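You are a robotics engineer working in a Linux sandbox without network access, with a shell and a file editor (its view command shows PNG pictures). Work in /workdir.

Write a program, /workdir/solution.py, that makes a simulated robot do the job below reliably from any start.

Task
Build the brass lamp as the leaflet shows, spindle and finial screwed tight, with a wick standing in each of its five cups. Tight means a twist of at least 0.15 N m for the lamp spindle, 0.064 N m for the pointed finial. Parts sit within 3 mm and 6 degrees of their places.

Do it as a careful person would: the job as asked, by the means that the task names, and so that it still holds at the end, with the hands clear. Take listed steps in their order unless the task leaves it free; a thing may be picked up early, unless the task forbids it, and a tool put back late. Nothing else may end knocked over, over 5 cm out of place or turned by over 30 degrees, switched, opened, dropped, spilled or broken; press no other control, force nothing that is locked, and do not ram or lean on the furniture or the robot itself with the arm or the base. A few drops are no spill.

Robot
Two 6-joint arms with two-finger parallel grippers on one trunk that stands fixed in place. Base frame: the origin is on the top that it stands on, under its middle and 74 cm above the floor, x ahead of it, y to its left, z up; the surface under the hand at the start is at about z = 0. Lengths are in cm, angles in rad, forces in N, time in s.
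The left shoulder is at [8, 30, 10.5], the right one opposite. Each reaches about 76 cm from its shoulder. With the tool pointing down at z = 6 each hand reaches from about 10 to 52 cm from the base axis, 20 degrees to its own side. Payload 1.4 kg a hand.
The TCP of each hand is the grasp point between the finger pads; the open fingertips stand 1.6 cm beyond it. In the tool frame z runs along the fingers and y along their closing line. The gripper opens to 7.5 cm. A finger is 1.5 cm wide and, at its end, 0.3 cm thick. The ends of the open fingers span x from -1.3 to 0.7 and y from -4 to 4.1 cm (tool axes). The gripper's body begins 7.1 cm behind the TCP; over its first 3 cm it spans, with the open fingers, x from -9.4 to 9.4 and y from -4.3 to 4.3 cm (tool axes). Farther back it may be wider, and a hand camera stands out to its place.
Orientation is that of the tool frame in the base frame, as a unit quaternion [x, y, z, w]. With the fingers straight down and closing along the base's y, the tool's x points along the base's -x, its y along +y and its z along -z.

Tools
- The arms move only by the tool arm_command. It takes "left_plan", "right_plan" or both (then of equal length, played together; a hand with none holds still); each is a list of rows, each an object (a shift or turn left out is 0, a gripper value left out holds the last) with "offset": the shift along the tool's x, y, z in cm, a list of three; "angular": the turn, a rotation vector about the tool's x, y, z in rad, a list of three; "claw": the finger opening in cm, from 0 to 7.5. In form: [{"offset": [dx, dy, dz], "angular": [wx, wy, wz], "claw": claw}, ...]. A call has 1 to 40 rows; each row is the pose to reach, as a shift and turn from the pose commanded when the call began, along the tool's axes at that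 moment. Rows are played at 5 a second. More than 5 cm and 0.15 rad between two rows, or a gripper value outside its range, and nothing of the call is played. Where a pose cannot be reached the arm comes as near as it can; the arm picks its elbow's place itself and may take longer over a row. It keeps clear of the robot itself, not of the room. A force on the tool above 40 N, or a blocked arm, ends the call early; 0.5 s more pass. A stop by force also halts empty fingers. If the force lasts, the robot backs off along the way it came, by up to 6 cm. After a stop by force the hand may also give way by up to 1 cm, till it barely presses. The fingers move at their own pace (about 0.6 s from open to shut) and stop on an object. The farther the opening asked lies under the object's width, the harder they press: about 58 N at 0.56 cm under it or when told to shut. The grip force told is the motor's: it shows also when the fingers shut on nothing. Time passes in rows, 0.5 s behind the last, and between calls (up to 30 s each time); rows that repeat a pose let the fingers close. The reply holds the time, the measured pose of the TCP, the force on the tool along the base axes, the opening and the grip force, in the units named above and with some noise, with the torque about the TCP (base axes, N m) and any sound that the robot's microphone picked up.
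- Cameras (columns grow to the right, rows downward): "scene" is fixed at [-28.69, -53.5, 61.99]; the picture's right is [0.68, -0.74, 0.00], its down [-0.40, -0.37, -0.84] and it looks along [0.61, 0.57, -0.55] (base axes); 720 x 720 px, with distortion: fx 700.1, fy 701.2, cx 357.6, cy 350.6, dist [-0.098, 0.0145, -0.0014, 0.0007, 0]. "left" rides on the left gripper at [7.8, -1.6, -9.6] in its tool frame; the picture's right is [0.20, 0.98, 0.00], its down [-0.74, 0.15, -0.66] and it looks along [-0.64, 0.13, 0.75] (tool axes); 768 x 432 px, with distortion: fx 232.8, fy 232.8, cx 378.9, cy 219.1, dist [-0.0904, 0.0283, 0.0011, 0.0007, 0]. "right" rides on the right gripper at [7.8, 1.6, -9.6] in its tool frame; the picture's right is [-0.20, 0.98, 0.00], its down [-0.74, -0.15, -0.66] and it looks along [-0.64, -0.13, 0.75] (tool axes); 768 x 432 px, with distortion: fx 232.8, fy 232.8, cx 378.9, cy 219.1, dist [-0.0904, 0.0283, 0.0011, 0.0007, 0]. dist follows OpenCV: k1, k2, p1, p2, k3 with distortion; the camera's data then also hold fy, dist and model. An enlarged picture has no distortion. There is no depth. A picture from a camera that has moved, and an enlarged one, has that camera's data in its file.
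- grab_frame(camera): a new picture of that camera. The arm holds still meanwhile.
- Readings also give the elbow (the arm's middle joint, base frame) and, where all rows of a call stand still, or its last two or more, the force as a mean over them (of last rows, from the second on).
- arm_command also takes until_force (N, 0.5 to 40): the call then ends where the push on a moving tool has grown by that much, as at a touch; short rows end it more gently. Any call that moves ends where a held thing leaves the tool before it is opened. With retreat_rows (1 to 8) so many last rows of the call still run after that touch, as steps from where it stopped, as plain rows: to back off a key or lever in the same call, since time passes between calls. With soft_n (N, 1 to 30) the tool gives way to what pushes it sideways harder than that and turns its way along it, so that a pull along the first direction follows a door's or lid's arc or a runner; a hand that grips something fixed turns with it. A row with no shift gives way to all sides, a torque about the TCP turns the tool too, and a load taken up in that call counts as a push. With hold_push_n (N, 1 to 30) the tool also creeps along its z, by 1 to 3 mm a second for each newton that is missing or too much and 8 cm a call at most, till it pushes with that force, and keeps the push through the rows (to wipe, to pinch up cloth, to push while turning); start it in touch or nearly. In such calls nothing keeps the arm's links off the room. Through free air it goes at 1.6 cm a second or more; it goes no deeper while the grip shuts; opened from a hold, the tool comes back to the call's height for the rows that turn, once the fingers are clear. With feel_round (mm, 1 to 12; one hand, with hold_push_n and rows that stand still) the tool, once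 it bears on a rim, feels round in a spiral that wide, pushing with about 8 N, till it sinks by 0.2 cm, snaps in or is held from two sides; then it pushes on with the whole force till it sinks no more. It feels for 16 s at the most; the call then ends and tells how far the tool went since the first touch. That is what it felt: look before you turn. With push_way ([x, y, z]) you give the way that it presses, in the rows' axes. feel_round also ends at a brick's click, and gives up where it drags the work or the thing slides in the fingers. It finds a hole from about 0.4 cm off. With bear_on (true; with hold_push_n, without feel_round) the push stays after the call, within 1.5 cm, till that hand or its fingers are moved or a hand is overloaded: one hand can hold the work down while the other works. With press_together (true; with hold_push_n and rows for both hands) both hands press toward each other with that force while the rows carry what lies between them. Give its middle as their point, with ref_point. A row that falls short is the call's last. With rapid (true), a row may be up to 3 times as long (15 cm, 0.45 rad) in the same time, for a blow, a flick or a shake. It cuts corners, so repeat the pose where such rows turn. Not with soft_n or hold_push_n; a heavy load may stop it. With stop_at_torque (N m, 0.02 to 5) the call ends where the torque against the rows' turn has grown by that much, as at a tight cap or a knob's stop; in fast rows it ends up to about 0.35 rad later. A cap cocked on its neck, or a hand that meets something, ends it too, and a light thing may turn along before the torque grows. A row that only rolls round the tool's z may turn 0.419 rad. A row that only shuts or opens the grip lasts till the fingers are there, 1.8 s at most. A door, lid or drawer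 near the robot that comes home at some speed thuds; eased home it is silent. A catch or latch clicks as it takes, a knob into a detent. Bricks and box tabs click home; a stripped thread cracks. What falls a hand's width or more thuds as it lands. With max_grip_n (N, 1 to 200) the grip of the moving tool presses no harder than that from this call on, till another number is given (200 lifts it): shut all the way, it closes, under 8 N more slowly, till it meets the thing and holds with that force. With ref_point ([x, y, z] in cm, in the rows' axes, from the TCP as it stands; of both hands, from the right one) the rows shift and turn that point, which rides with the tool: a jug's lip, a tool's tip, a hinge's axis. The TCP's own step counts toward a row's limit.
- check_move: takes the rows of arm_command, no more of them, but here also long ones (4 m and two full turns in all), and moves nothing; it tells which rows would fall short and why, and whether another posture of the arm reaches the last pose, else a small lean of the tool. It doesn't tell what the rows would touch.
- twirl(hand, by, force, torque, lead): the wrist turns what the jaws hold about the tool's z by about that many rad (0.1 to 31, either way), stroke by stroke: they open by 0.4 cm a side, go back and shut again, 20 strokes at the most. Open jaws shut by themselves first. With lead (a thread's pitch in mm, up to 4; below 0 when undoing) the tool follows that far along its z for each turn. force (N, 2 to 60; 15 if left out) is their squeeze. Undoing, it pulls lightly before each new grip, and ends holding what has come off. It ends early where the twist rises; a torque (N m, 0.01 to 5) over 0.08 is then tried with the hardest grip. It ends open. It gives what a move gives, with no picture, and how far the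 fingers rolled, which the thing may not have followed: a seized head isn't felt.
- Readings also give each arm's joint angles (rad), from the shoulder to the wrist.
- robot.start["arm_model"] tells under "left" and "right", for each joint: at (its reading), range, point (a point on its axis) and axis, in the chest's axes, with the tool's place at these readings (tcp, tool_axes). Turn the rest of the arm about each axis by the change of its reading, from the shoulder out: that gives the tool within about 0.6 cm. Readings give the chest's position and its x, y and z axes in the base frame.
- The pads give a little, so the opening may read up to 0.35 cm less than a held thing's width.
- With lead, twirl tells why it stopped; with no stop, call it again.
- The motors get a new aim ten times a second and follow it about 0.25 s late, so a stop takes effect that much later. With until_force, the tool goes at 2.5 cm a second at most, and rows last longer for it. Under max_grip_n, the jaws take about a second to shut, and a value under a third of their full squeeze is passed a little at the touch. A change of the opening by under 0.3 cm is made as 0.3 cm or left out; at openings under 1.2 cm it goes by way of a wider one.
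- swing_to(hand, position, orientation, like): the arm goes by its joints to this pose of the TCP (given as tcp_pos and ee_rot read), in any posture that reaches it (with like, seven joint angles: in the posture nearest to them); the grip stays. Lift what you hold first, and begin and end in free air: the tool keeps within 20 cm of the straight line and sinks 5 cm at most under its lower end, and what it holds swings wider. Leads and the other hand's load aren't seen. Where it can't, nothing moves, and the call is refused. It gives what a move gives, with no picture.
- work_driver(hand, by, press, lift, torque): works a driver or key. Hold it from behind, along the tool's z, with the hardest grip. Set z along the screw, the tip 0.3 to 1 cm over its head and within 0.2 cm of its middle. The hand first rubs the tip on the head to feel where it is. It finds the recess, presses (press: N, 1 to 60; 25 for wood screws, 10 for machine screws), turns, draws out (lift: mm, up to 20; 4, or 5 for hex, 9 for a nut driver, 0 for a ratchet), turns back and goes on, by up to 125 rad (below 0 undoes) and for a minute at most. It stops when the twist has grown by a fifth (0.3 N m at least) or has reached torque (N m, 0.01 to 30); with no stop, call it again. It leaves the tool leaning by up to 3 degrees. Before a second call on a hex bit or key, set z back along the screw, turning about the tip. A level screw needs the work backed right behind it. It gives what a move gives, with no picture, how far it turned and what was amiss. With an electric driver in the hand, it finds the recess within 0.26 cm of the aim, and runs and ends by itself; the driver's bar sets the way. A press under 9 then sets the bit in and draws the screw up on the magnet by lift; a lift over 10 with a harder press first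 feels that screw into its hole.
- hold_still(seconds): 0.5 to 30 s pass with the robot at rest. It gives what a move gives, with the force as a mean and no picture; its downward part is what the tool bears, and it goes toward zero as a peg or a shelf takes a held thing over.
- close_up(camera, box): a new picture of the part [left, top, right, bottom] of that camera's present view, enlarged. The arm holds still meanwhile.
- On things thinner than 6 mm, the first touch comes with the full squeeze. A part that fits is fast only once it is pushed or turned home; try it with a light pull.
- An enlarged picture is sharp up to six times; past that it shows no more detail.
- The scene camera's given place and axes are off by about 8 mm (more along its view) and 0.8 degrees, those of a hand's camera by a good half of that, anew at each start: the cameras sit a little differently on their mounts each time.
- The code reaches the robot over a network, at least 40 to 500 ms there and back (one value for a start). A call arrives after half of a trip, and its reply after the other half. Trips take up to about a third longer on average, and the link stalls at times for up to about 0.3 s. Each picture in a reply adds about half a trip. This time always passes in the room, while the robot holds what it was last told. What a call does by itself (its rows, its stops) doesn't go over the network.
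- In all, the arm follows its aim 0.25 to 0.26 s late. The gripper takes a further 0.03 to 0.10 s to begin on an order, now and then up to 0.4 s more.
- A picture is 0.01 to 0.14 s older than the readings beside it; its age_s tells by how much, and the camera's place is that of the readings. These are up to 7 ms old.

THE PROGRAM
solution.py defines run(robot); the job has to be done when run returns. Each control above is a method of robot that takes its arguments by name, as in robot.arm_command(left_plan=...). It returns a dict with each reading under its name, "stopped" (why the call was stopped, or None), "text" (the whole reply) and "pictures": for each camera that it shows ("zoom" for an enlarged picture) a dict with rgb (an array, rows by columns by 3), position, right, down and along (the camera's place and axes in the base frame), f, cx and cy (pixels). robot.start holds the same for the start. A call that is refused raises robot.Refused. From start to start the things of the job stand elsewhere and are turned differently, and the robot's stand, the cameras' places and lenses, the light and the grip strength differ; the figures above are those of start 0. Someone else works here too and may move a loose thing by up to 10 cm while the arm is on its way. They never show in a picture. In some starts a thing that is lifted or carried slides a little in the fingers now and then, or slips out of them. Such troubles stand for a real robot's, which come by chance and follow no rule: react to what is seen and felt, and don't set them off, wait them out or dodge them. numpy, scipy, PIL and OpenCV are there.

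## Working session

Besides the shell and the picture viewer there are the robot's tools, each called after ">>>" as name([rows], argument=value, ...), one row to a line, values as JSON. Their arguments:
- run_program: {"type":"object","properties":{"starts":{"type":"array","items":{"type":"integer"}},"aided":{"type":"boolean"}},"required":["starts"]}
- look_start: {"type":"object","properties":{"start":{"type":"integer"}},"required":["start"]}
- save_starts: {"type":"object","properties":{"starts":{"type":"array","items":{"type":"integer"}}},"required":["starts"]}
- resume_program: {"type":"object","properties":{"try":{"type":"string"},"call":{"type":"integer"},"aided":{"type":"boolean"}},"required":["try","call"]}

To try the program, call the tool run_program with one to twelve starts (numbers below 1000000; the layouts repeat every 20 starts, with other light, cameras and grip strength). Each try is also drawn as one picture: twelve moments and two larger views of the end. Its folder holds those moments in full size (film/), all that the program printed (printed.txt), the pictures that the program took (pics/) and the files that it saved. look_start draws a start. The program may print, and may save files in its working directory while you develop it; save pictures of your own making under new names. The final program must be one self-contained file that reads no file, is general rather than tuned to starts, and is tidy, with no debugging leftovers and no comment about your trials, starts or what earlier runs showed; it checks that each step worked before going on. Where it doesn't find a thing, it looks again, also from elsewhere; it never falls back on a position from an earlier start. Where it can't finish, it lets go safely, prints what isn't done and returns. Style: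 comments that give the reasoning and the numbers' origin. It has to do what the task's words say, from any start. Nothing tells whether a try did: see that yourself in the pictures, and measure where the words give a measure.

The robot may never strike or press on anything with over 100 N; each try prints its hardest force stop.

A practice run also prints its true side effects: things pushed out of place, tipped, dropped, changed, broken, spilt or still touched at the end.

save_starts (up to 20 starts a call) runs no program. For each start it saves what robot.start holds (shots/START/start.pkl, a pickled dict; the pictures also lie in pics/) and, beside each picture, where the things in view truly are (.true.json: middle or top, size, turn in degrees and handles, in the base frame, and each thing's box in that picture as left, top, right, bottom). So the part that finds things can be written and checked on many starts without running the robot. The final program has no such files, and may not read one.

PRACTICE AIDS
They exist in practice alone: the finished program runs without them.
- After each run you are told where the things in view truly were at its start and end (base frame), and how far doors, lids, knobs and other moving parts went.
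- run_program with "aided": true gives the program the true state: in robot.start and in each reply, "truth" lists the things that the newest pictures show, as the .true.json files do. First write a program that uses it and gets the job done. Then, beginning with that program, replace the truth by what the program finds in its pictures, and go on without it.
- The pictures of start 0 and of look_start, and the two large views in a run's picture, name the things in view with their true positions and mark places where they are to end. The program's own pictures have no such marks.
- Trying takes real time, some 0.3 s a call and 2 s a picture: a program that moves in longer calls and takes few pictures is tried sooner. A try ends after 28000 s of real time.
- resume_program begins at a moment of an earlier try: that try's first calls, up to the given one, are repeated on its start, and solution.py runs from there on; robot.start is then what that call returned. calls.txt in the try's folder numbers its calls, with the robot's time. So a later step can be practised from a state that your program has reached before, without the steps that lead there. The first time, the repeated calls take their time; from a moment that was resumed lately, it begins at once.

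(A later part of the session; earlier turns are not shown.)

```bash
cd /workdir; cat src/60_work.py; for f in aid e5 e6 e7 e8 e10 logger fake t7; do echo "#### $f"; cat dev/$f.py; done; cat dev/mk.sh dev/sub.py dev/env.py
```

```text
# --------------------------------------------------------------------------- picking and stacking
def grip_pose(kind, place, heading, tilt):
    """The tool's pose that has an upright part's axis in the middle of the pads."""
    axes = tool_axes(heading, tilt)
    return frame(place + kind.tip * UP - 0.25 * flat(heading) - axes @ FINGERTIP, axes)


def carrying(hold, place, heading):
    """The tool's pose that has a part, posed at hold in the tool's frame, upright at a place."""
    axis = hold[:3, 2]
    axes = tool_axes(heading, np.arctan2(-axis[0], -axis[2]))
    axes = rot(np.cross(axes @ axis, UP)) @ axes
    return frame(place - axes @ hold[:3, 3], axes)


def opening_for(kind):
    return kind.width + 1.6


class Work(Survey):
    def lamp_heading(self, arm, kind, hold, place):
        """The heading nearest the arm's own direction at which it can bring a held part down over a place."""
        space = self.space(arm, kind.width, loaded=False)
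        space.other = space.other[:1]  # the other arm makes room when the time comes
        for turn in (0, 0.2, -0.2, 0.4, -0.4, 0.6, -0.6, 0.8, -0.8):
            heading = arm.bearing(place) + turn
            if space.least([carrying(hold, place + z * UP, heading) for z in (3.0, 0.0)]) > 0.3:
                return heading
        return None

    def grasps(self, arm, thing, goal, best_tilt):
        """Ways to take an upright thing that also let it be brought to goal, the best first."""
        kind, found = thing.shape, []
        space = self.space(arm, opening_for(kind), without=thing)
        for tilt in np.radians([46, 42, 38, 34, 30, 26, 22, 16]):
            if self.lamp_heading(arm, kind, inverse(grip_pose(kind, np.zeros(3), 0.0, tilt)), goal) is None:
                continue
            for turn in np.radians(np.arange(-132, 133, 12)):
                G = grip_pose(kind, thing.place, arm.bearing(thing.place) + turn, tilt)
                # The fingertips have to go near the floor, so the test is made with them a little higher.
                room = space.least([shifted(G, z * UP) for z in (0.6, 4.5)])
                if room > 0.55:
                    found.append((3 * min(room, 0.85) - 0.3 * abs(turn) - 1.5 * abs(tilt - best_tilt), G))
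        return [G for _, G in sorted(found, key=lambda pair: -pair[0])]

    def look_at(self, arm, thing, T=None, margin=0.5):
        view = self.look(arm, apply(thing.pose if T is None else T, thing.shape.points[::4]), margin)
        view.blinds += [(t.shape, inverse(view.pose) @ t.pose) for t in self.loose + self.lamp() if t is not thing]
        return view

    def check_place(self, arm, thing, reach=0.5):
        """Measures an upright thing afresh from where the hand is; False if it is not there."""
        view = self.look_at(arm, thing, margin=reach + 0.3)
        before = inverse(view.pose) @ thing.pose
        seen, _ = best_shift(view, thing.shape, before, reach / norm(before[:3, 3]))
        start = (view.pose @ seen)[:3, 3] - thing.place
        fit = Fit([(view, thing.shape)], lambda x: [inverse(view.pose) @ shifted(thing.pose, x[:3]) @ frame(R=rot(x[3] * UP))],
                  np.zeros(4), [0.3, 0.3, 0.1, 0.1], (10, 7, 5, 4), x=np.r_[start, 0])
        self.note("place", thing.shape.name, fit.x, fit.support)
        if fit.support[0] < 0.45:
            return False
        thing.pose = shifted(thing.pose, fit.x[:3]) @ frame(R=rot(fit.x[3] * UP))
        return True

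    def check_hold(self, arm):
        """Measures how the part lies between the fingers. The pads leave it free only to slide along
        them and to swing about the closing line."""
        held = arm.held
        view = self.look_at(arm, held, arm.pose @ held.pose)
        pinch = apply(held.pose, [0, 0, held.shape.tip + 0.4])

        def hold(x):
            return shifted(turned(held.pose, x[3:6], pinch), x[:3]) @ frame(R=rot(x[6] * UP))
        fit = Fit([(view, held.shape)], lambda x: [inverse(arm.mount()) @ hold(x)], np.zeros(7),
                  [0.2, 0.1, 0.2, 0.01, 0.05, 0.01, 0.1], (20, 14, 10, 7, 5, 4))
        self.note("hold", held.shape.name, fit.x, fit.support)
        if fit.support[0] < 0.45:
            raise Trouble("the %s does not lie in the fingers as it should" % held.shape.name)
        held.pose = hold(fit.x)

    def pick(self, arm, thing, goal, best_tilt=0.6):
        kind = thing.shape
        self.jaws(arm, opening_for(kind), 200)
        for G, _ in zip(self.grasps(arm, thing, goal, best_tilt), range(12)):
            way = self.postures(arm, [shifted(G, z * UP) for z in (4.5, 0.0)], arm.joints_for(G))
            if self.in_reach(arm, way):
                break
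        else:
            raise Trouble("the %s arm has no way to take the %s" % (arm.side, kind.name))
        heading, tilt = heading_of(G), tilt_of(G)
        self.note("grasp", kind.name, np.degrees([heading, tilt]))
        self.travel(arm, shifted(G, 4.5 * UP))
        for height in (1.0, 0.0):
            if not self.check_place(arm, thing):
                raise Trouble("the %s is not where it was" % kind.name)
            G = grip_pose(kind, thing.place, heading, tilt)
            self.correct(arm, shifted(G, height * UP))
        self.settle(arm, G)
        hold = inverse(arm.pose) @ thing.pose
        hold[:3, 3] -= [0, apply(hold, [0, 0, kind.tip])[1], 0]  # the fingers centre it
        self.jaws(arm, 0.0, kind.squeeze)
        self.note("shut", arm.gap)
        self.loose.remove(thing)
        arm.held = Thing(kind, hold)
        self.move(arm, shifted(G, 4.5 * UP), speed=6.0)
        self.check_hold(arm)

    def watch(self, worker, poses, points):
        """Puts the other hand where its camera sees the points across the worker's line of sight."""
        arm, heading = self.other(worker), heading_of(poses[0])
        hand = hand_balls(worker, 5.0)[::2]
        room = np.vstack([np.vstack([moved_balls(T, hand), link_balls(worker, worker.joints_for(T))]) for T in poses])
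        middle = points.mean(0)

        def wish(T):
            way = (middle - (T @ arm.mount())[:3, 3]) * [1, 1, 0]
            return abs(np.cross(flat(heading), way)[2]) / norm(way) - norm(way) / 50
        self.go_to_first(arm, self.viewpoints(arm, points, (20, 38), (middle[2] + 0.5, middle[2] + 6), wish, room))

    def aim_error(self, arm, target, shapes):
        """From both cameras: how far the middle of the held part's underside is from target, a point of the
        lamp. shapes: the things of the lamp that show where that is."""
        held = arm.held
        points = np.vstack([apply(arm.pose, held.points[::4]), box_points(target, 0.8, -2.5, 0)])
        views = [self.look(a, points, 0.4) for a in (arm, self.other(arm))]
        tool, pinch = views[0].tool, apply(held.pose, [0, 0, held.shape.tip + 0.4])

        def hold(x):
            return shifted(turned(held.pose, x[3:6], pinch), x[:3])

        def poses(x):
            # The two arms' own measures of the room differ by a millimetre or two.
            cameras = inverse(views[0].pose), inverse(shifted(views[1].pose, x[9:12]))
            return [C @ T for C in cameras for T in [tool @ hold(x)] + [shifted(t.pose, x[6:9]) for t in shapes]]

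        def blinds(x, k):
            first = k - k % (len(shapes) + 1)
            now = poses(x)
            return [(sights[j][1], now[j]) for j in range(first, first + len(shapes) + 1) if j != k]
        sights = [(view, shape) for view in views for shape in [held.shape] + [t.shape for t in shapes]]
        fit = Fit(sights, poses, np.zeros(12), [0.1, 0.03, 0.1, 0.01, 0.03, 0.01] + [0.15] * 3 + [0.2] * 3, (20, 14, 10, 7, 5, 4), blinds=blinds)
        self.note("aim", fit.x, fit.support, fit.points)
        self.last_fit = sights, poses(fit.x)
        held.pose = hold(fit.x)
        return fit.x[6:9]

    def note(self, *words):
        print(*words)
#### aid
KINDS={k.name:k for k in STACK+[SPINDLE,FINIAL,WICK]}
def truth_survey(b,truth=None):
    b.left.errors=np.array(ERR3['left']); b.right.errors=np.array(ERR3['right'])
    b.foot=frame([33.3,1.9,0])
    b.trays=[Thing(TRAY,frame([30.1,27.7,0],rot([0,0,np.radians(2)]))),Thing(TRAY,frame([31.6,-24.8,0],rot([0,0,np.radians(4)])))]
    b.wall=np.array([.94,0,-.33,.94*45])
    P={'drip dish':(33.8,34.3),'bell piece':(24.4,19.5),'vase piece':(36.4,19.5),'fluted ball':(23,35.5),'wide ring':(23.9,27.5),'lotus piece':(31.7,24.6),'five-cup oil dish':(35.5,-30.3),'lamp spindle':(37.4,-15.8),'pointed finial':(30.9,-16.3)}
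    b.loose=[Thing(KINDS[n],frame([*p,.4],rot([0,0,np.radians(4.6)]))) for n,p in P.items()]+[Thing(WICK,frame([23.6+.4*k,-15.4-4.975*k,.4])) for k in range(5)]
def tr(name):
    for l in LOG[::-1]:
        if l[2].get('truth'): return [(t['centre'],t['yaw'],t['tilt']) for t in l[2]['truth'] if t['name']==name]
def drawfit(b,tag):
    ims={}
    for (v,s),C in zip(*b.last_fit):
        im=ims.setdefault(id(v),v.rgb[:,:,::-1].astype(np.uint8).copy())
        p,n=outline(s,C,v,200)
        if len(p):
            for u in v.pixels(flatten(apply(C,p))): cv2.circle(im,tuple((u*16).astype(int).tolist()),12,(0,255,0),-1,cv2.LINE_AA,4)
    cv2.imwrite('fit_%04d_%s.png'%(len(LOG),tag),np.hstack([i[::-1,::-1] for i in ims.values()]))
def resumed(robot,n=3):
    import pickle
    now=robot.start; robot.start=pickle.load(open(f'/workdir/shots/{n}/start.pkl','rb'))
    b=Work(robot); truth_survey(b); b.call('hold_still',seconds=.5)
    for a in (b.left,b.right): a.aim=a.told.copy(); a.goal=a.pose
    return b
def stacked(b,kinds):
    for k in kinds:
        b.loose.remove([t for t in b.loose if t.shape is k][0]); b.built.append(Thing(k,frame([0,0,b.seat()],rot([0,0,np.radians(-31+90.6)]))))
def span(b,arm,kind,place,tilt):
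    sp=b.space(arm,kind.width+1.2,loaded=False); h0=arm.bearing(place); out=[]
    for s in (1,-1):
        h=0
        while h<1.5 and sp.least([grip_pose(kind,place,h0+s*(h+.05),tilt)])>.3: h+=.05
        out.append(h0+s*(h-.05))
    return out
#### e5
def run(robot):
    b=Work(robot); truth_survey(b); L,R=b.left,b.right
    for a in (L,R): a.goal=a.true_pose(a.solve(a.aim,a.q))
    watcher=None
    for kind in STACK:
        arm=R if kind is OIL_DISH else L
        thing=[t for t in b.loose if t.shape is kind][0]; top=b.foot[:3,3]+ROD_TOP*UP
        if watcher is not b.other(arm):
            hold=inverse(grip_pose(kind,np.zeros(3),0,.65)); h=arm.bearing(top)
            if watcher: b.travel(arm,frame([30,-28,16],tool_axes(0,.5)))
            b.jaws(b.other(arm),7.5,200)
            b.watch(arm,[carrying(hold,top+z*UP,h+d) for z,d in((2,0),(-8,0),(0,.7),(0,-.7))],box_points(top,3,-3,4)); watcher=b.other(arm)
            print('watch',(watcher.pose@watcher.mount())[:3,3],np.degrees([heading_of(watcher.pose),tilt_of(watcher.pose)]))
        b.pick(arm,thing,top,.8 if kind in(DRIP_DISH,BELL) else .6)
        h=b.lamp_heading(arm,kind,arm.held.pose,top)
        b.travel(arm,carrying(arm.held.pose,top+3*UP,h))
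        b.correct(arm,carrying(arm.held.pose,top+1.0*UP,h))
        d=b.aim_error(arm,top,[Thing(ROD,b.foot)]); drawfit(b,'aim'); top=top+d
        print(' true',tr(kind.name),'believed',apply(arm.pose@arm.held.pose,[0,0,kind.height/2]),tr('lamp foot'))
        at=lambda z: carrying(arm.held.pose,np.r_[top[:2],z],h)
        b.correct(arm,at(top[2]+.4)); b.settle(arm,at(top[2]+.3))
        for z in (-.2,-.6,-1.0):
            b.correct(arm,at(top[2]+z),speed=1.5); print('  z',z,arm.pose[:3,3]-arm.goal[:3,3],arm.force)
            if arm.pose[2,3]-arm.goal[2,3]>.55: print('blocked'); return
        sp=b.space(arm,loaded=False); low=b.seat()+.1
        while sp.least([at(low)])<.3: low+=.2
        n=int((top[2]-1-low)/2.5)+1
        for z in np.linspace(top[2]-1,low,n+1)[1:]: b.correct(arm,at(z),speed=4)
        print('  low',low-b.seat(),arm.pose[:3,3]-arm.goal[:3,3],arm.force)
        b.jaws(arm,min(7.5,kind.width+1.6)); print('  heard' ,'heard' in LOG[-1][2]['text'])
        yaw=(arm.pose@arm.held.pose); yaw=np.arctan2(yaw[1,0],yaw[0,0])
        b.built.append(Thing(kind,frame([0,0,b.seat()],rot(yaw*UP)))); arm.held=None
        b.move(arm,shifted(arm.goal,-4.5*flat(h)+1.5*UP))
        b.look(watcher,box_points(b.foot[:3,3],4,b.seat()-5,b.seat()+1)); print(' end',len(LOG),tr(kind.name),tr('lamp foot'))
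    b.pick(R,[t for t in b.loose if t.shape is SPINDLE][0],top,.65)
    h=b.lamp_heading(R,SPINDLE,R.held.pose,top); b.travel(R,carrying(R.held.pose,top+2*UP,h))
    d=b.aim_error(R,top,[Thing(ROD,b.foot)]); drawfit(b,'aim')
    print('STATE',len(LOG),{a.side:(a.aim.round(5).tolist(),a.goal.round(5).tolist()) for a in (L,R)},R.held.pose.round(4).tolist(),(top+d).tolist())
#### e6
def run(robot):
    b=resumed(robot); L,R=b.left,b.right; stacked(b,STACK); top=b.foot[:3,3]+ROD_TOP*UP
    for t in (25,30,35,40,45,50,55,60): print(t,np.degrees(span(b,R,SPINDLE,top,np.radians(t))))
    b.pick(R,[t for t in b.loose if t.shape is SPINDLE][0],top,.75)
    tilt=tilt_of(R.pose); hi,lo=span(b,R,SPINDLE,top,tilt); h=R.bearing(top)
    b.travel(R,carrying(R.held.pose,top+3*UP,h)); b.correct(R,carrying(R.held.pose,top+1*UP,h))
    b.look(L,apply(R.pose,R.held.points))
    top=top+b.aim_error(R,top,[Thing(Shape(lathe([(.4,17),(.4,18.3),(.3,18.4)]),None),b.foot)]); drawfit(b,'aim')
    at=lambda z,h: carrying(R.held.pose,top+z*UP,h)
    b.move(R,at(1,hi)); b.correct(R,at(.3,hi)); b.settle(R,at(.3,hi))
    def show(tag): print(tag,len(LOG),'z %.2f'%(R.pose@R.held.pose)[2,3],R.pose[:3,3]-R.goal[:3,3],R.force,R.torque,R.gap,tr('lamp spindle'),tr('lamp foot'),[l for l in LOG[-1][2]['text'].split('\n') if 'heard' in l])
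    for z in (0,-.2,-.4,-.6,-.8,-1.):
        b.correct(R,at(z,hi),speed=1.5); show('down %.1f'%z)
        if R.pose[2,3]-R.goal[2,3]>.22 and R.force[2]>3: break
    b.look(L,box_points(top,1.5,-2,4.5))
    z=(R.pose@R.held.pose)[2,3]-top[2]
    b.move(R,at(z-.05,(hi+lo)/2),keep_bias=True); show('mid'); b.move(R,at(z-.1,lo),keep_bias=True); show('end')
    b.look(L,box_points(top,1.5,-2,4.5))
    print('HOLD',R.held.pose.round(4).tolist(),top,hi,lo,z)
    for k in range(8):
        b.jaws(R,3.7); show('open'); b.move(R,at(z,hi)); b.settle(R,at(z,hi)); b.jaws(R,0,10); show('shut')
        z-=.04; b.move(R,at(z,lo),keep_bias=True); show('turned')
    b.jaws(R,3.7); b.look(L,box_points(top,1.5,-2,4.5)); b.look(R,box_points(top,1.5,-2,4.5))
#### e7
def run(robot):
    b=resumed(robot); L,R=b.left,b.right; stacked(b,STACK); top=np.array([33.3,1.97,0]); hi,lo=1.86,-.13
    at=lambda z,h: grip_pose(SPINDLE,top+z*UP,h,np.radians(40))
    y=lambda n:[t[1] for t in tr(n)]
    def show(tag): print(tag,len(LOG),(R.pose[:3,3]-R.goal[:3,3]).round(2),R.force,R.torque,R.gap,LOG[-1][2]['right_grasp_force'],tr('lamp spindle')[0][:2],y('five-cup oil dish'),y('wide ring'),tr('lamp foot'),[l for l in LOG[-1][2]['text'].split('\n') if 'heard' in l])
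    z=17.45
    b.look(L)
    for k,N in enumerate([6]*12+[8,10,14,20,30]):
        b.move(R,at(z,hi)); b.settle(R,at(z,hi),.12,2); b.jaws(R,0,N)
        z=max(17.05,z-.04)
        if k<8: b.move(R,at(z,lo),keep_bias=True)
        else:
            for w in (.25,.5,1): b.move(R,at(z,hi+w*(lo-hi)),keep_bias=True); (show('  part') if w<1 and k>9 else 0)
        show('turned %d N'%N)
        b.jaws(R,3.5)
        if k in (8,11,16): b.look(L,box_points(top+17*UP,1.5,-1,2)); b.look(L)
        print('   open',tr('lamp spindle')[0][:2]) if k>9 else 0
#### e8
def run(robot):
    b=resumed(robot); L,R=b.left,b.right; stacked(b,STACK+[SPINDLE]); top=b.foot[:3,3]+21.3*UP
    b.move(R,shifted(R.goal,-4*flat(heading_of(R.goal))+3*UP))
    for t in (35,40,45,50,55,60): print(t,np.degrees(span(b,R,FINIAL,top,np.radians(t))))
    b.pick(R,[t for t in b.loose if t.shape is FINIAL][0],top,.8)
    tilt=tilt_of(R.pose); hi,lo=span(b,R,FINIAL,top+.5*UP,tilt); h=R.bearing(top)
    b.travel(R,carrying(R.held.pose,top+3*UP,h)); b.correct(R,carrying(R.held.pose,top+1*UP,h))
    top=top+b.aim_error(R,top,b.lamp()[-1:]); drawfit(b,'aim')
    at=lambda z,h: carrying(R.held.pose,top+z*UP,h)
    b.move(R,at(.5,hi)); b.settle(R,at(.3,hi))
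    y=lambda n:[t[1] for t in tr(n)]
    def show(tag): print(tag,len(LOG),(R.pose[:3,3]-R.goal[:3,3]).round(2),R.force,R.torque[2],[(t['foot_top_z'][0],t['yaw'],t['tilt']) for t in LOG[-1][2]['truth'] if 'finial' in t['name']],y('lamp spindle'),y('lamp foot'),[l for l in LOG[-1][2]['text'].split('\n') if 'heard' in l])
    for z in (0,-.2,-.4,-.6,-.8,-1.):
        b.correct(R,at(z,hi),speed=1.5); show('down %.1f'%z)
        if R.pose[2,3]-R.goal[2,3]>.15 and R.force[2]>3: break
    b.look(L,box_points(top,1.5,-2,4.5))
    z=(R.pose@R.held.pose)[2,3]-top[2]
    b.move(R,at(z-.1,lo),keep_bias=True); show('end')
    at=lambda z,h: grip_pose(FINIAL,top+z*UP,h,np.radians(48)); hi,lo=span(b,R,FINIAL,top-.4*UP,np.radians(48)); z=-.45
    Ns=[8,10,14,14,20,30,45,58]; N=6; still=0
    for k in range(36):
        b.jaws(R,3.5); y0=y('pointed finial')[0]; b.move(R,at(z,hi)); b.settle(R,at(z,hi),.12,2); b.jaws(R,0,N)
        z=max(-.85,z-.03); b.move(R,at(z,lo),keep_bias=True); show('turned %d'%N)
        if 'heard' in LOG[-1][2]['text']: break
        if still or abs(wrap(np.radians(y('pointed finial')[0]-y0)))<.2:
            if not still: b.jaws(R,3.5); b.look(L,box_points(top,1.5,-2,4.5)); b.look(R,box_points(top,1.5,-2,4.5))
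            still=1
            if not Ns: break
            N=Ns.pop(0)
    b.jaws(R,3.5)
#### e10
def run(robot):
    b=Work(robot); b.survey(); print('NSURVEY',len(LOG),len(b.loose))
    top=b.foot[:3,3]+ROD_TOP*UP
    for arm,kinds in((b.left,(DRIP_DISH,BELL,VASE,BALL)),(b.right,(OIL_DISH,SPINDLE,WICK))):
        for k in kinds:
            t=[t for t in b.loose if t.shape is k][0]; b.jaws(arm,opening_for(k))
            G=b.grasps(arm,t,top,.6)
            if not G: print('no grasp',k.name); continue
            try: b.travel(arm,shifted(G[0],4.5*UP))
            except Trouble as e: print(e); continue
            b.check_place(arm,t)
        b.jaws(arm,4.0)
        for d in(-.8,0,.8):
            try: b.travel(arm,grip_pose(SPINDLE,top+1.5*UP,arm.bearing(top)+d,.75))
            except Trouble as e: print(e); continue
            b.look(arm,box_points(top,1.5,-3,3))
        b.park(arm)
#### logger
import pickle as _pk
np.set_printoptions(precision=3,suppress=True,linewidth=170)
LOG=[]
_call=Body.call
def _logged(self,name,**k):
    r=_call(self,name,**k)
    LOG.append((name,k,{a:b for a,b in r.items() if a!='pictures'},{c:{a:b for a,b in p.items() if a!='rgb'} for c,p in r.get('pictures',{}).items()}))
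    if r['stopped']: print('STOP',len(LOG),name,r['stopped'])
    return r
Body.call=_logged
_run=run
def run(robot):
    try: _run(robot)
    finally:
        _pk.dump(LOG,open('log.pkl','wb'))
        _pk.dump({k:(v if k!='pictures' else {c:{a:b for a,b in p.items() if a!='rgb'} for c,p in v.items()}) for k,v in robot.start.items()},open('start.pkl','wb'))
#### fake
"""Kinematic stand-in for the robot: checks planning code without the simulator."""
import pickle,numpy as np
class Fake:
    class Refused(Exception): pass
    def __init__(s,n,G):
        s.start=pickle.load(open(f'/workdir/shots/{n}/start.pkl','rb')); s.G=G
        s.arms={h:G['Arm'](h,s.start) for h in('left','right')}; s.T={h:a.home.copy() for h,a in s.arms.items()}; s.gap={h:7.5 for h in s.arms}; s.t=0; s.n=0
    def read(s):
        r={'stopped':None,'text':'','time':s.t}; s.n+=1
        for h,a in s.arms.items():
            a.q=a.solve(s.T[h],a.q); r.update({h+'_tcp_pos':s.T[h][:3,3],h+'_ee_rot':s.G['Rotation'].from_matrix(s.T[h][:3,:3]).as_quat(),h+'_joint angles':np.insert(a.q,2,0),h+'_finger_gap':s.gap[h],h+'_force':[0,0,0],h+'_wrist_torque':[0,0,0],h+'_grasp_force':0})
        return r
    def arm_command(s,**k):
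        G=s.G
        for h in s.arms:
            rows=k.get(h+'_plan')
            if rows:
                assert len(rows)<=40; last=np.eye(4); s.t+=len(rows)*.2+.7
                for r in rows:
                    S=G['frame'](r.get('offset',[0,0,0]),G['rot'](r.get('angular',[0.,0,0])))
                    assert G['norm'](S[:3,3]-last[:3,3])<5 and G['norm'](G['rotvec'](S[:3,:3]@last[:3,:3].T))<.15,(G['norm'](S[:3,3]-last[:3,3]),G['norm'](G['rotvec'](S[:3,:3]@last[:3,:3].T))); last=S
                    if 'claw' in r: s.gap[h]=r['claw'] if r['claw']>0 else s.gap[h]-1.6/len(rows)
                s.T[h]=s.T[h]@last
        return s.read()
    def check_move(s,**k): return {'stopped':None,'text':'every row is in reach'}
#### t7
exec(open('/workdir/dev/env.py').read())
import time
for f in('err3','aid','fake','e5'): exec(open(f'/workdir/dev/{f}.py').read())
LOG=[(0,0,{'text':''})]
Work.check_place=lambda *a,**k:True; Work.check_hold=lambda *a:None; Work.aim_error=lambda *a:np.zeros(3); Work.look=lambda *a:None; drawfit=lambda *a:None
r=Fake(3,globals()); t=time.time(); run(r); print(time.time()-t,r.t,r.n)
#!/bin/bash
cd /workdir; cat src/*.py "$@" dev/logger.py > solution.py; python3 -c "import ast;ast.parse(open('solution.py').read())"
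def sub(p,*pairs):
    p='/workdir/'+p; s=open(p).read()
    for a,b in zip(pairs[::2],pairs[1::2]):
        assert a in s,(p,a)
        s=s.replace(a,b)
    open(p,'w').write(s)
def cut(p,a,b,new):
    p='/workdir/'+p; s=open(p).read(); i=s.index(a); j=s.index(b,i) if b else len(s)
    open(p,'w').write(s[:i]+new+s[j:])
import glob,sys
for _f in sorted(glob.glob('/workdir/src/*.py')): exec(compile(open(_f).read(),_f,'exec'))
np.set_printoptions(precision=3,suppress=True,linewidth=170)
```

```bash
cd /workdir; cat dev/rec.py dev/mont.py dev/load.py dev/t10.py; ls runs; ls runs/014* | head -40; ls shots | head -30; df -h /workdir | tail -1
```

```text
exec(open('/workdir/dev/env.py').read())
import pickle,time,sys,json,os
sys.path.insert(0,'/workdir/dev')
import load
from mont import mont
class Rec:
    class Refused(Exception): pass
    def __init__(s,run):
        s.start=pickle.load(open(f'/workdir/runs/{run}/start.pkl','rb'))
        for c,p in s.start['pictures'].items(): p['rgb']=cv2.imread(f'/workdir/runs/{run}/pics/000_{c}.png')[:,:,::-1]
        s.frames=load.frames(run); s.log=pickle.load(open(f'/workdir/runs/{run}/log.pkl','rb'))
        T={}
        for r in [s.start]+[l[2] for l in s.log]:
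            for t in r.get('truth') or []: T.setdefault((t['name'],tuple(np.round(t['centre'][:2]))),t)
        s.truth=list(T.values())
def recview(b,f):
    arm=b.left if f['cam']=='left' else b.right
    b.left.take(f['read']); b.right.take(f['read'])
    v=b.view(arm,dict(f['pic'],rgb=cv2.imread(f['file'])[:,:,::-1])); v.file=f['file']; v.zoom=f['zoom']; v.truth=f['truth']; return v
def drawv(v,things,col=(0,255,0),im=None,r=10):
    im=v.rgb[:,:,::-1].astype(np.uint8).copy() if im is None else im
    for t in things:
        C=inverse(v.pose)@t.pose; p,n=outline(t.shape,C,v,200)
        if len(p):
            for u in v.pixels(flatten(apply(C,p))): cv2.circle(im,tuple((u*16).astype(int).tolist()),r,col,-1,cv2.LINE_AA,4)
    return im
def compare(b,truth,lamp=True):
    P=[];Q=[];names=[]
    for t in b.loose+[Thing(FOOT,b.foot)]:
        name=getattr(t.shape,'name','lamp foot'); c=[np.array(u['centre'][:2]) for u in truth if u['name']==name]
        if not c: continue
        P.append(t.place[:2]); Q.append(min(c,key=lambda c:norm(c-t.place[:2]))); names.append(name)
    P,Q=np.array(P),np.array(Q); k=np.array(['oil' not in n for n in names])&(np.linalg.norm(P-Q,axis=1)<3.5)
    a,c=P[k].mean(0),Q[k].mean(0); u,_,v=np.linalg.svd((P[k]-a).T@(Q[k]-c)); e=np.linalg.norm((P-a)@u@v+c-Q,axis=1)
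    return 'n %d rms %.2f max %.2f %s shift %s'%(len(P),np.sqrt((e[k]**2).mean()),e[['oil' not in n for n in names]].max(),names[np.argmax(e*np.array(['oil' not in n for n in names]))],(a-c).round(1))
import sys,cv2,numpy as np
def mont(ims,cols,w=None,out='/tmp/m.png'):
    ims=[cv2.imread(i) if isinstance(i,str) else i for i in ims]
    if w: ims=[cv2.resize(i,(w,int(i.shape[0]*w/i.shape[1])),interpolation=cv2.INTER_AREA) for i in ims]
    H=max(i.shape[0] for i in ims); W=max(i.shape[1] for i in ims)
    rows=(len(ims)+cols-1)//cols; M=np.zeros((rows*H,cols*W,3),np.uint8)
    for k,i in enumerate(ims): M[k//cols*H:k//cols*H+i.shape[0],k%cols*W:k%cols*W+i.shape[1]]=i
    cv2.imwrite(out,M)
if __name__=='__main__': mont(sys.argv[3:],int(sys.argv[1]),int(sys.argv[2]))
import pickle,glob,json,numpy as np,cv2
from scipy.spatial.transform import Rotation as Rot
np.set_printoptions(precision=3,suppress=True,linewidth=170)
def frames(run):
    log=pickle.load(open(f'/workdir/runs/{run}/log.pkl','rb'))
    files=[f for f in sorted(glob.glob(f'/workdir/runs/{run}/pics/*.png'),key=lambda f:int(f.split('/')[-1].split('_')[0])) if '/000_' not in f]
    out=[];last=None;k=0
    for name,args,r,pics in log:
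        if 'left_tcp_pos' in r: last=r
        for c,p in pics.items():
            out.append(dict(file=files[k],cam=args.get('camera'),pic=p,read=last,zoom=c=='zoom',truth=r.get('truth'))); k+=1
    assert k==len(files),(k,len(files))
    return out
def camR(p): 
    R=np.array([p['right'],p['down'],p['along']]).T
    u,_,v=np.linalg.svd(R); return u@v
def undist(p,uv):
    K=np.array([[p['f'],0,p['cx']],[0,p.get('fy',p['f']),p['cy']],[0,0,1.]])
    return cv2.undistortPointsIter(np.asarray(uv,float).reshape(-1,1,2),K,np.array(p.get('dist',np.zeros(5)),float),None,None,(3,30,1e-9)).reshape(-1,2)
exec(open('/workdir/dev/rec.py').read())
import re
def prep(n):
    run=f'014_start{n}'; r=Rec(run); b=Survey(r); ns=int(re.search(r'NSURVEY (\d+)',open(f'/workdir/runs/{run}/printed.txt').read())[1])
    k=sum(len(l[3]) for l in r.log[:ns]); V=[recview(b,f) for f in r.frames]; V,H=V[:k],V[k:]
    for a in (b.left,b.right): b.find_tray([v for v in V[:12] if v.arm is a])
    b.find_foot(V[:12]); b.find_leaflet(V[:12]); b.adjust(V[:12],(14,10,6,4,3)); b.find_leaflet(V[:12]); b.loose=b.find_parts(V[:12],ALL_PARTS); b.adjust(V[:12],(4,3))
    b.adjust(V,(12,8,5,4)); b.loose=[]; b.refresh(V); b.loose=b.find_parts(V,ALL_PARTS)
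    return r,b,V,H
def holdout(b,H):
    b.refresh(H); out=[]
    for v in H:
        isrod=v.tool[2,3]>16
        t=b.lamp()[1] if isrod else min(b.loose,key=lambda t:norm(v.project(t.place+t.shape.middle)-v.size/2))
        if isrod: t=Thing(rod(14),t.pose)
        v.blinds=[bl for bl in v.blinds if bl[0].tint is not None]
        f=Fit([(v,t.shape)],lambda x:[shifted(inverse(v.pose)@t.pose,[x[0],x[1],0])],[0,0],[.5,.5],(30,20,10,7,5))
        out.append((isrod,v.arm.side,*f.x,f.support[0]))
    return out
def show(tag,b,r,H):
    o=holdout(b,H); P=np.array([x[2:4] for x in o if not x[0]]); Q=np.array([x[2:4] for x in o if x[0]])
    print('  %-10s'%tag,compare(b,r.truth),'| parts rms',np.sqrt((P**2).mean(0)).round(2),'rod',np.sqrt((Q**2).mean(0)).round(2),'max %.2f'%np.abs(Q).max(),'mountL',b.left.errors[6:9].round(2),'R',b.right.errors[6:9].round(2),'sag',b.left.errors[18].round(2),b.right.errors[18].round(2),flush=True)
if __name__=='__main__':
  for n in sys.argv[1:]:
    r,b,V,H=prep(n); S=np.sort(b.scores,1); print(n,'margin',(S[:9,-1]-S[:9,-2]).round(2),'wicks',S[9,-6:].round(2))
    b.adjust(V,(5,4,3)); show('all',b,r,H)
    Z=[v for v in V if v.zoom]; b.adjust(Z,(5,4,3)); show('zoom',b,r,H)
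    g=[v.gap for v in V]
    for v in V: v.gap=0
    b.adjust(V,(5,4,3)); show('nofing',b,r,H)
    b.adjust(Z,(5,4,3)); show('zoomnofing',b,r,H)
002_start1
003_start3
004_start3
005_start3
006_start3
007_start3
008_start3
009_start3
010_start3
011_start3
012_start3
013_start0
013_start10
013_start12
013_start14
013_start15
013_start16
013_start18
013_start19
013_start2
013_start5
013_start6
013_start8
014_start1
014_start13
014_start15
014_start18
014_start4
014_start6
runs/014_start1:
calls.txt
film
film.png
log.pkl
pics
printed.txt
solution.py
start.pkl

runs/014_start13:
calls.txt
film
film.png
log.pkl
pics
printed.txt
solution.py
start.pkl

runs/014_start15:
calls.txt
film
film.png
log.pkl
pics
printed.txt
solution.py
start.pkl

runs/014_start18:
calls.txt
film
film.png
log.pkl
pics
printed.txt
solution.py
start.pkl

0
1
10
11
12
13
14
15
16
17
18
19
2
3
4
5
6
7
8
9
/dev/vda        252G  2.0G   80G   3% /
```

View /workdir/start0/pics/000_scene.png

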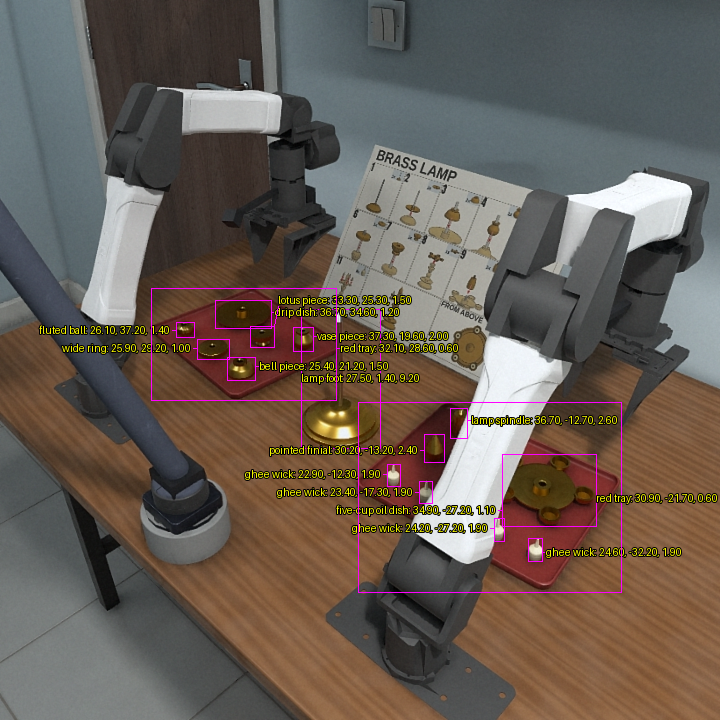

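```bash
cd /workdir; for r in runs/0{08,09,10,11,12}*; do echo "## $r"; wc -l $r/printed.txt; tail -n 1 $r/calls.txt | cut -c1-200; done; sed -n 1,40p runs/009_start3/printed.txt | cut -c1-220; python3 - <<'E'
import pickle
L=pickle.load(open('/workdir/runs/012_start3/log.pkl','rb'))
for l in L[-4:]:
    print(l[0],{k:(v if 'plan' not in k else len(v)) for k,v in l[1].items()}); print(l[2]['text'][:900]); print(list(l[2].keys()))
    break
E
```

```text
## runs/008_start3
10 runs/008_start3/printed.txt
23 27.5 s arm_command
## runs/009_start3
111 runs/009_start3/printed.txt
243 280.1 s close_up
## runs/010_start3
47 runs/010_start3/printed.txt
324 434.1 s close_up
## runs/011_start3
38 runs/011_start3/printed.txt
437 693.5 s grab_frame
## runs/012_start3
48 runs/012_start3/printed.txt
626 1136.5 s arm_command
watch [ 15.257 -15.382  23.494] [46.061 64.004]
grasp drip dish [ 8.816 46.   ]
place drip dish [-0.135  0.188  0.159  0.004] [0.984]
place drip dish [ 0.046 -0.036 -0.047  0.018] [0.92]
shut 2.15
hold drip dish [ 0.024  0.07  -0.068 -0.001  0.005  0.001  0.006] [0.632]
aim [ 0.008  0.011  0.034 -0.003 -0.004  0.003 -0.038  0.001  0.     0.018 -0.122 -0.037] [0.903 0.93  0.879 0.857] [123  30 112  28]
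 true [([33.1, 2.2, 19.6], -148.0, 1)] believed [33.121  2.271 19.668] [([33.3, 1.9, 9.2], 37.0, 0)]
  z -0.2 [-0.017  0.082 -0.182] [ 1.8 -1.8 -1.4]
  z -0.6 [-0.117 -0.047 -0.073] [ 1.  -1.2 -0.9]
  z -1.0 [-0.018 -0.025 -0.004] [ 2.3 -1.2 -1.8]
  low 2.700000000000002 [-0.043 -0.143  0.386] [-6.2  7.1 10.3]
STOP 35 arm_command stopped in row 1 (left hand): the force on the tool passed its limit at 40 N (the readings are from after the stop); the commanded pose is now the measured one
  heard False
 end 37 [([33.3, 1.9, 4.0], -149.0, 0)] [([33.3, 1.9, 9.2], 36.0, 0)]
grasp bell piece [-65.701  46.   ]
place bell piece [ 0.01  -0.019  0.034  0.022] [0.986]
place bell piece [ 0.059 -0.02   0.034  0.031] [0.755]
shut 2.12
hold bell piece [-0.034  0.116  0.022  0.001  0.014 -0.001  0.007] [0.698]
aim [ 0.022 -0.014 -0.09  -0.002 -0.011  0.002  0.012 -0.063  0.    -0.02  -0.215  0.049] [0.814 0.881 1.    0.842] [106  28  97  26]
 true [([33.1, 2.3, 20.0], -67.0, 1)] believed [33.089  2.251 20.135] [([33.3, 1.9, 9.2], 36.0, 0)]
  z -0.2 [-0.085  0.006 -0.025] [ 1.1 -1.3 -0.8]
  z -0.6 [-0.064 -0.031  0.137] [ 1.2 -1.7 -0.8]
  z -1.0 [-0.05   0.047 -0.188] [ 1.2 -1.3  0.1]
  low 0.2999999999999998 [ 0.03  -0.012  0.252] [-5.6  5.1  9.4]
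  heard False
 end 75 [([33.3, 1.9, 5.9], -67.0, 0)] [([33.3, 1.9, 9.2], 36.0, 0)]
grasp vase piece [-19.044  34.   ]
place vase piece [ 0.073 -0.053  0.053  0.036] [0.914]
place vase piece [-0.14   0.07   0.04   0.005] [0.779]
shut 3.19
hold vase piece [ 0.202  0.07  -0.023  0.003  0.003 -0.002 -0.01 ] [0.783]
aim [-0.006 -0.002  0.013  0.002 -0.001 -0.001 -0.072 -0.024  0.11  -0.036 -0.084  0.031] [0.868 0.897 0.986 0.929] [101  39  73  28]
 true [([33.1, 2.3, 20.5], -115.0, 2)] believed [32.976  2.301 20.612] [([33.3, 1.9, 9.2], 36.0, 0)]
  z -0.2 [-0.022  0.19   0.006] [ 0.6 -1.7  0.8]
  z -0.6 [-0.08   0.1    0.121] [ 0.2 -0.4 -0.1]
  z -1.0 [-0.033 -0.012 -0.182] [ 0.5 -1.  -0.2]
  low 1.0999999999999996 [-0.074  0.015  0.185] [-1.5  1.2  3.7]
  heard False
arm_command {'right_plan': 1}
time: 1129.4
left_tcp_pos: [29.87, 17.6, 21.78]
left_ee_rot: [0.071, 0.86, -0.058, 0.502]
left_force: [0.1, 0.3, -0.3]
left_wrist_torque: [-0.06, -0.01, 0.01]
left_finger_gap: 7.47
left_grasp_force: 0.0
left_joint angles: [0.695, -0.703, 0.0, 2.229, 0.614, 2.0, 0.293]
left_elbow: [-5.61, 39.58, 30.59]
right_tcp_pos: [33.37, 0.02, 22.38]
right_ee_rot: [0.711, -0.567, -0.353, -0.22]
right_force: [-3.3, -1.2, 0.5]
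right_wrist_torque: [0.03, 0.03, 0.09]
right_finger_gap: 3.54
right_grasp_force: 1.3
right_joint angles: [0.595, 0.379, 0.0, 1.082, 1.398, 0.75, -1.077]
right_elbow: [15.8, -23.42, 35.0]
right joints allow a turn about the tool's z of: [3.316, -0.873]
chest position: [0.01, -0.01, 10.51]
chest axes: [[1.0, 0.0, 0.0], [0.0, 1.0, 0.0], [0.0, 0.0, 1.0]]
stops so far: 1, the hardest at 40 N
['stopped', 'text', 'time', 'left_tcp_pos', 'left_ee_rot', 'left_force', 'left_wrist_torque', 'left_finger_gap', 'left_grasp_force', 'left_joint angles', 'left_elbow', 'right_tcp_pos', 'right_ee_rot', 'right_force', 'right_wrist_torque', 'right_finger_gap', 'right_grasp_force', 'right_joint angles', 'right_elbow', "right joints allow a turn about the tool's z of", 'chest position', 'chest axes', 'stops so far', 'truth']
```

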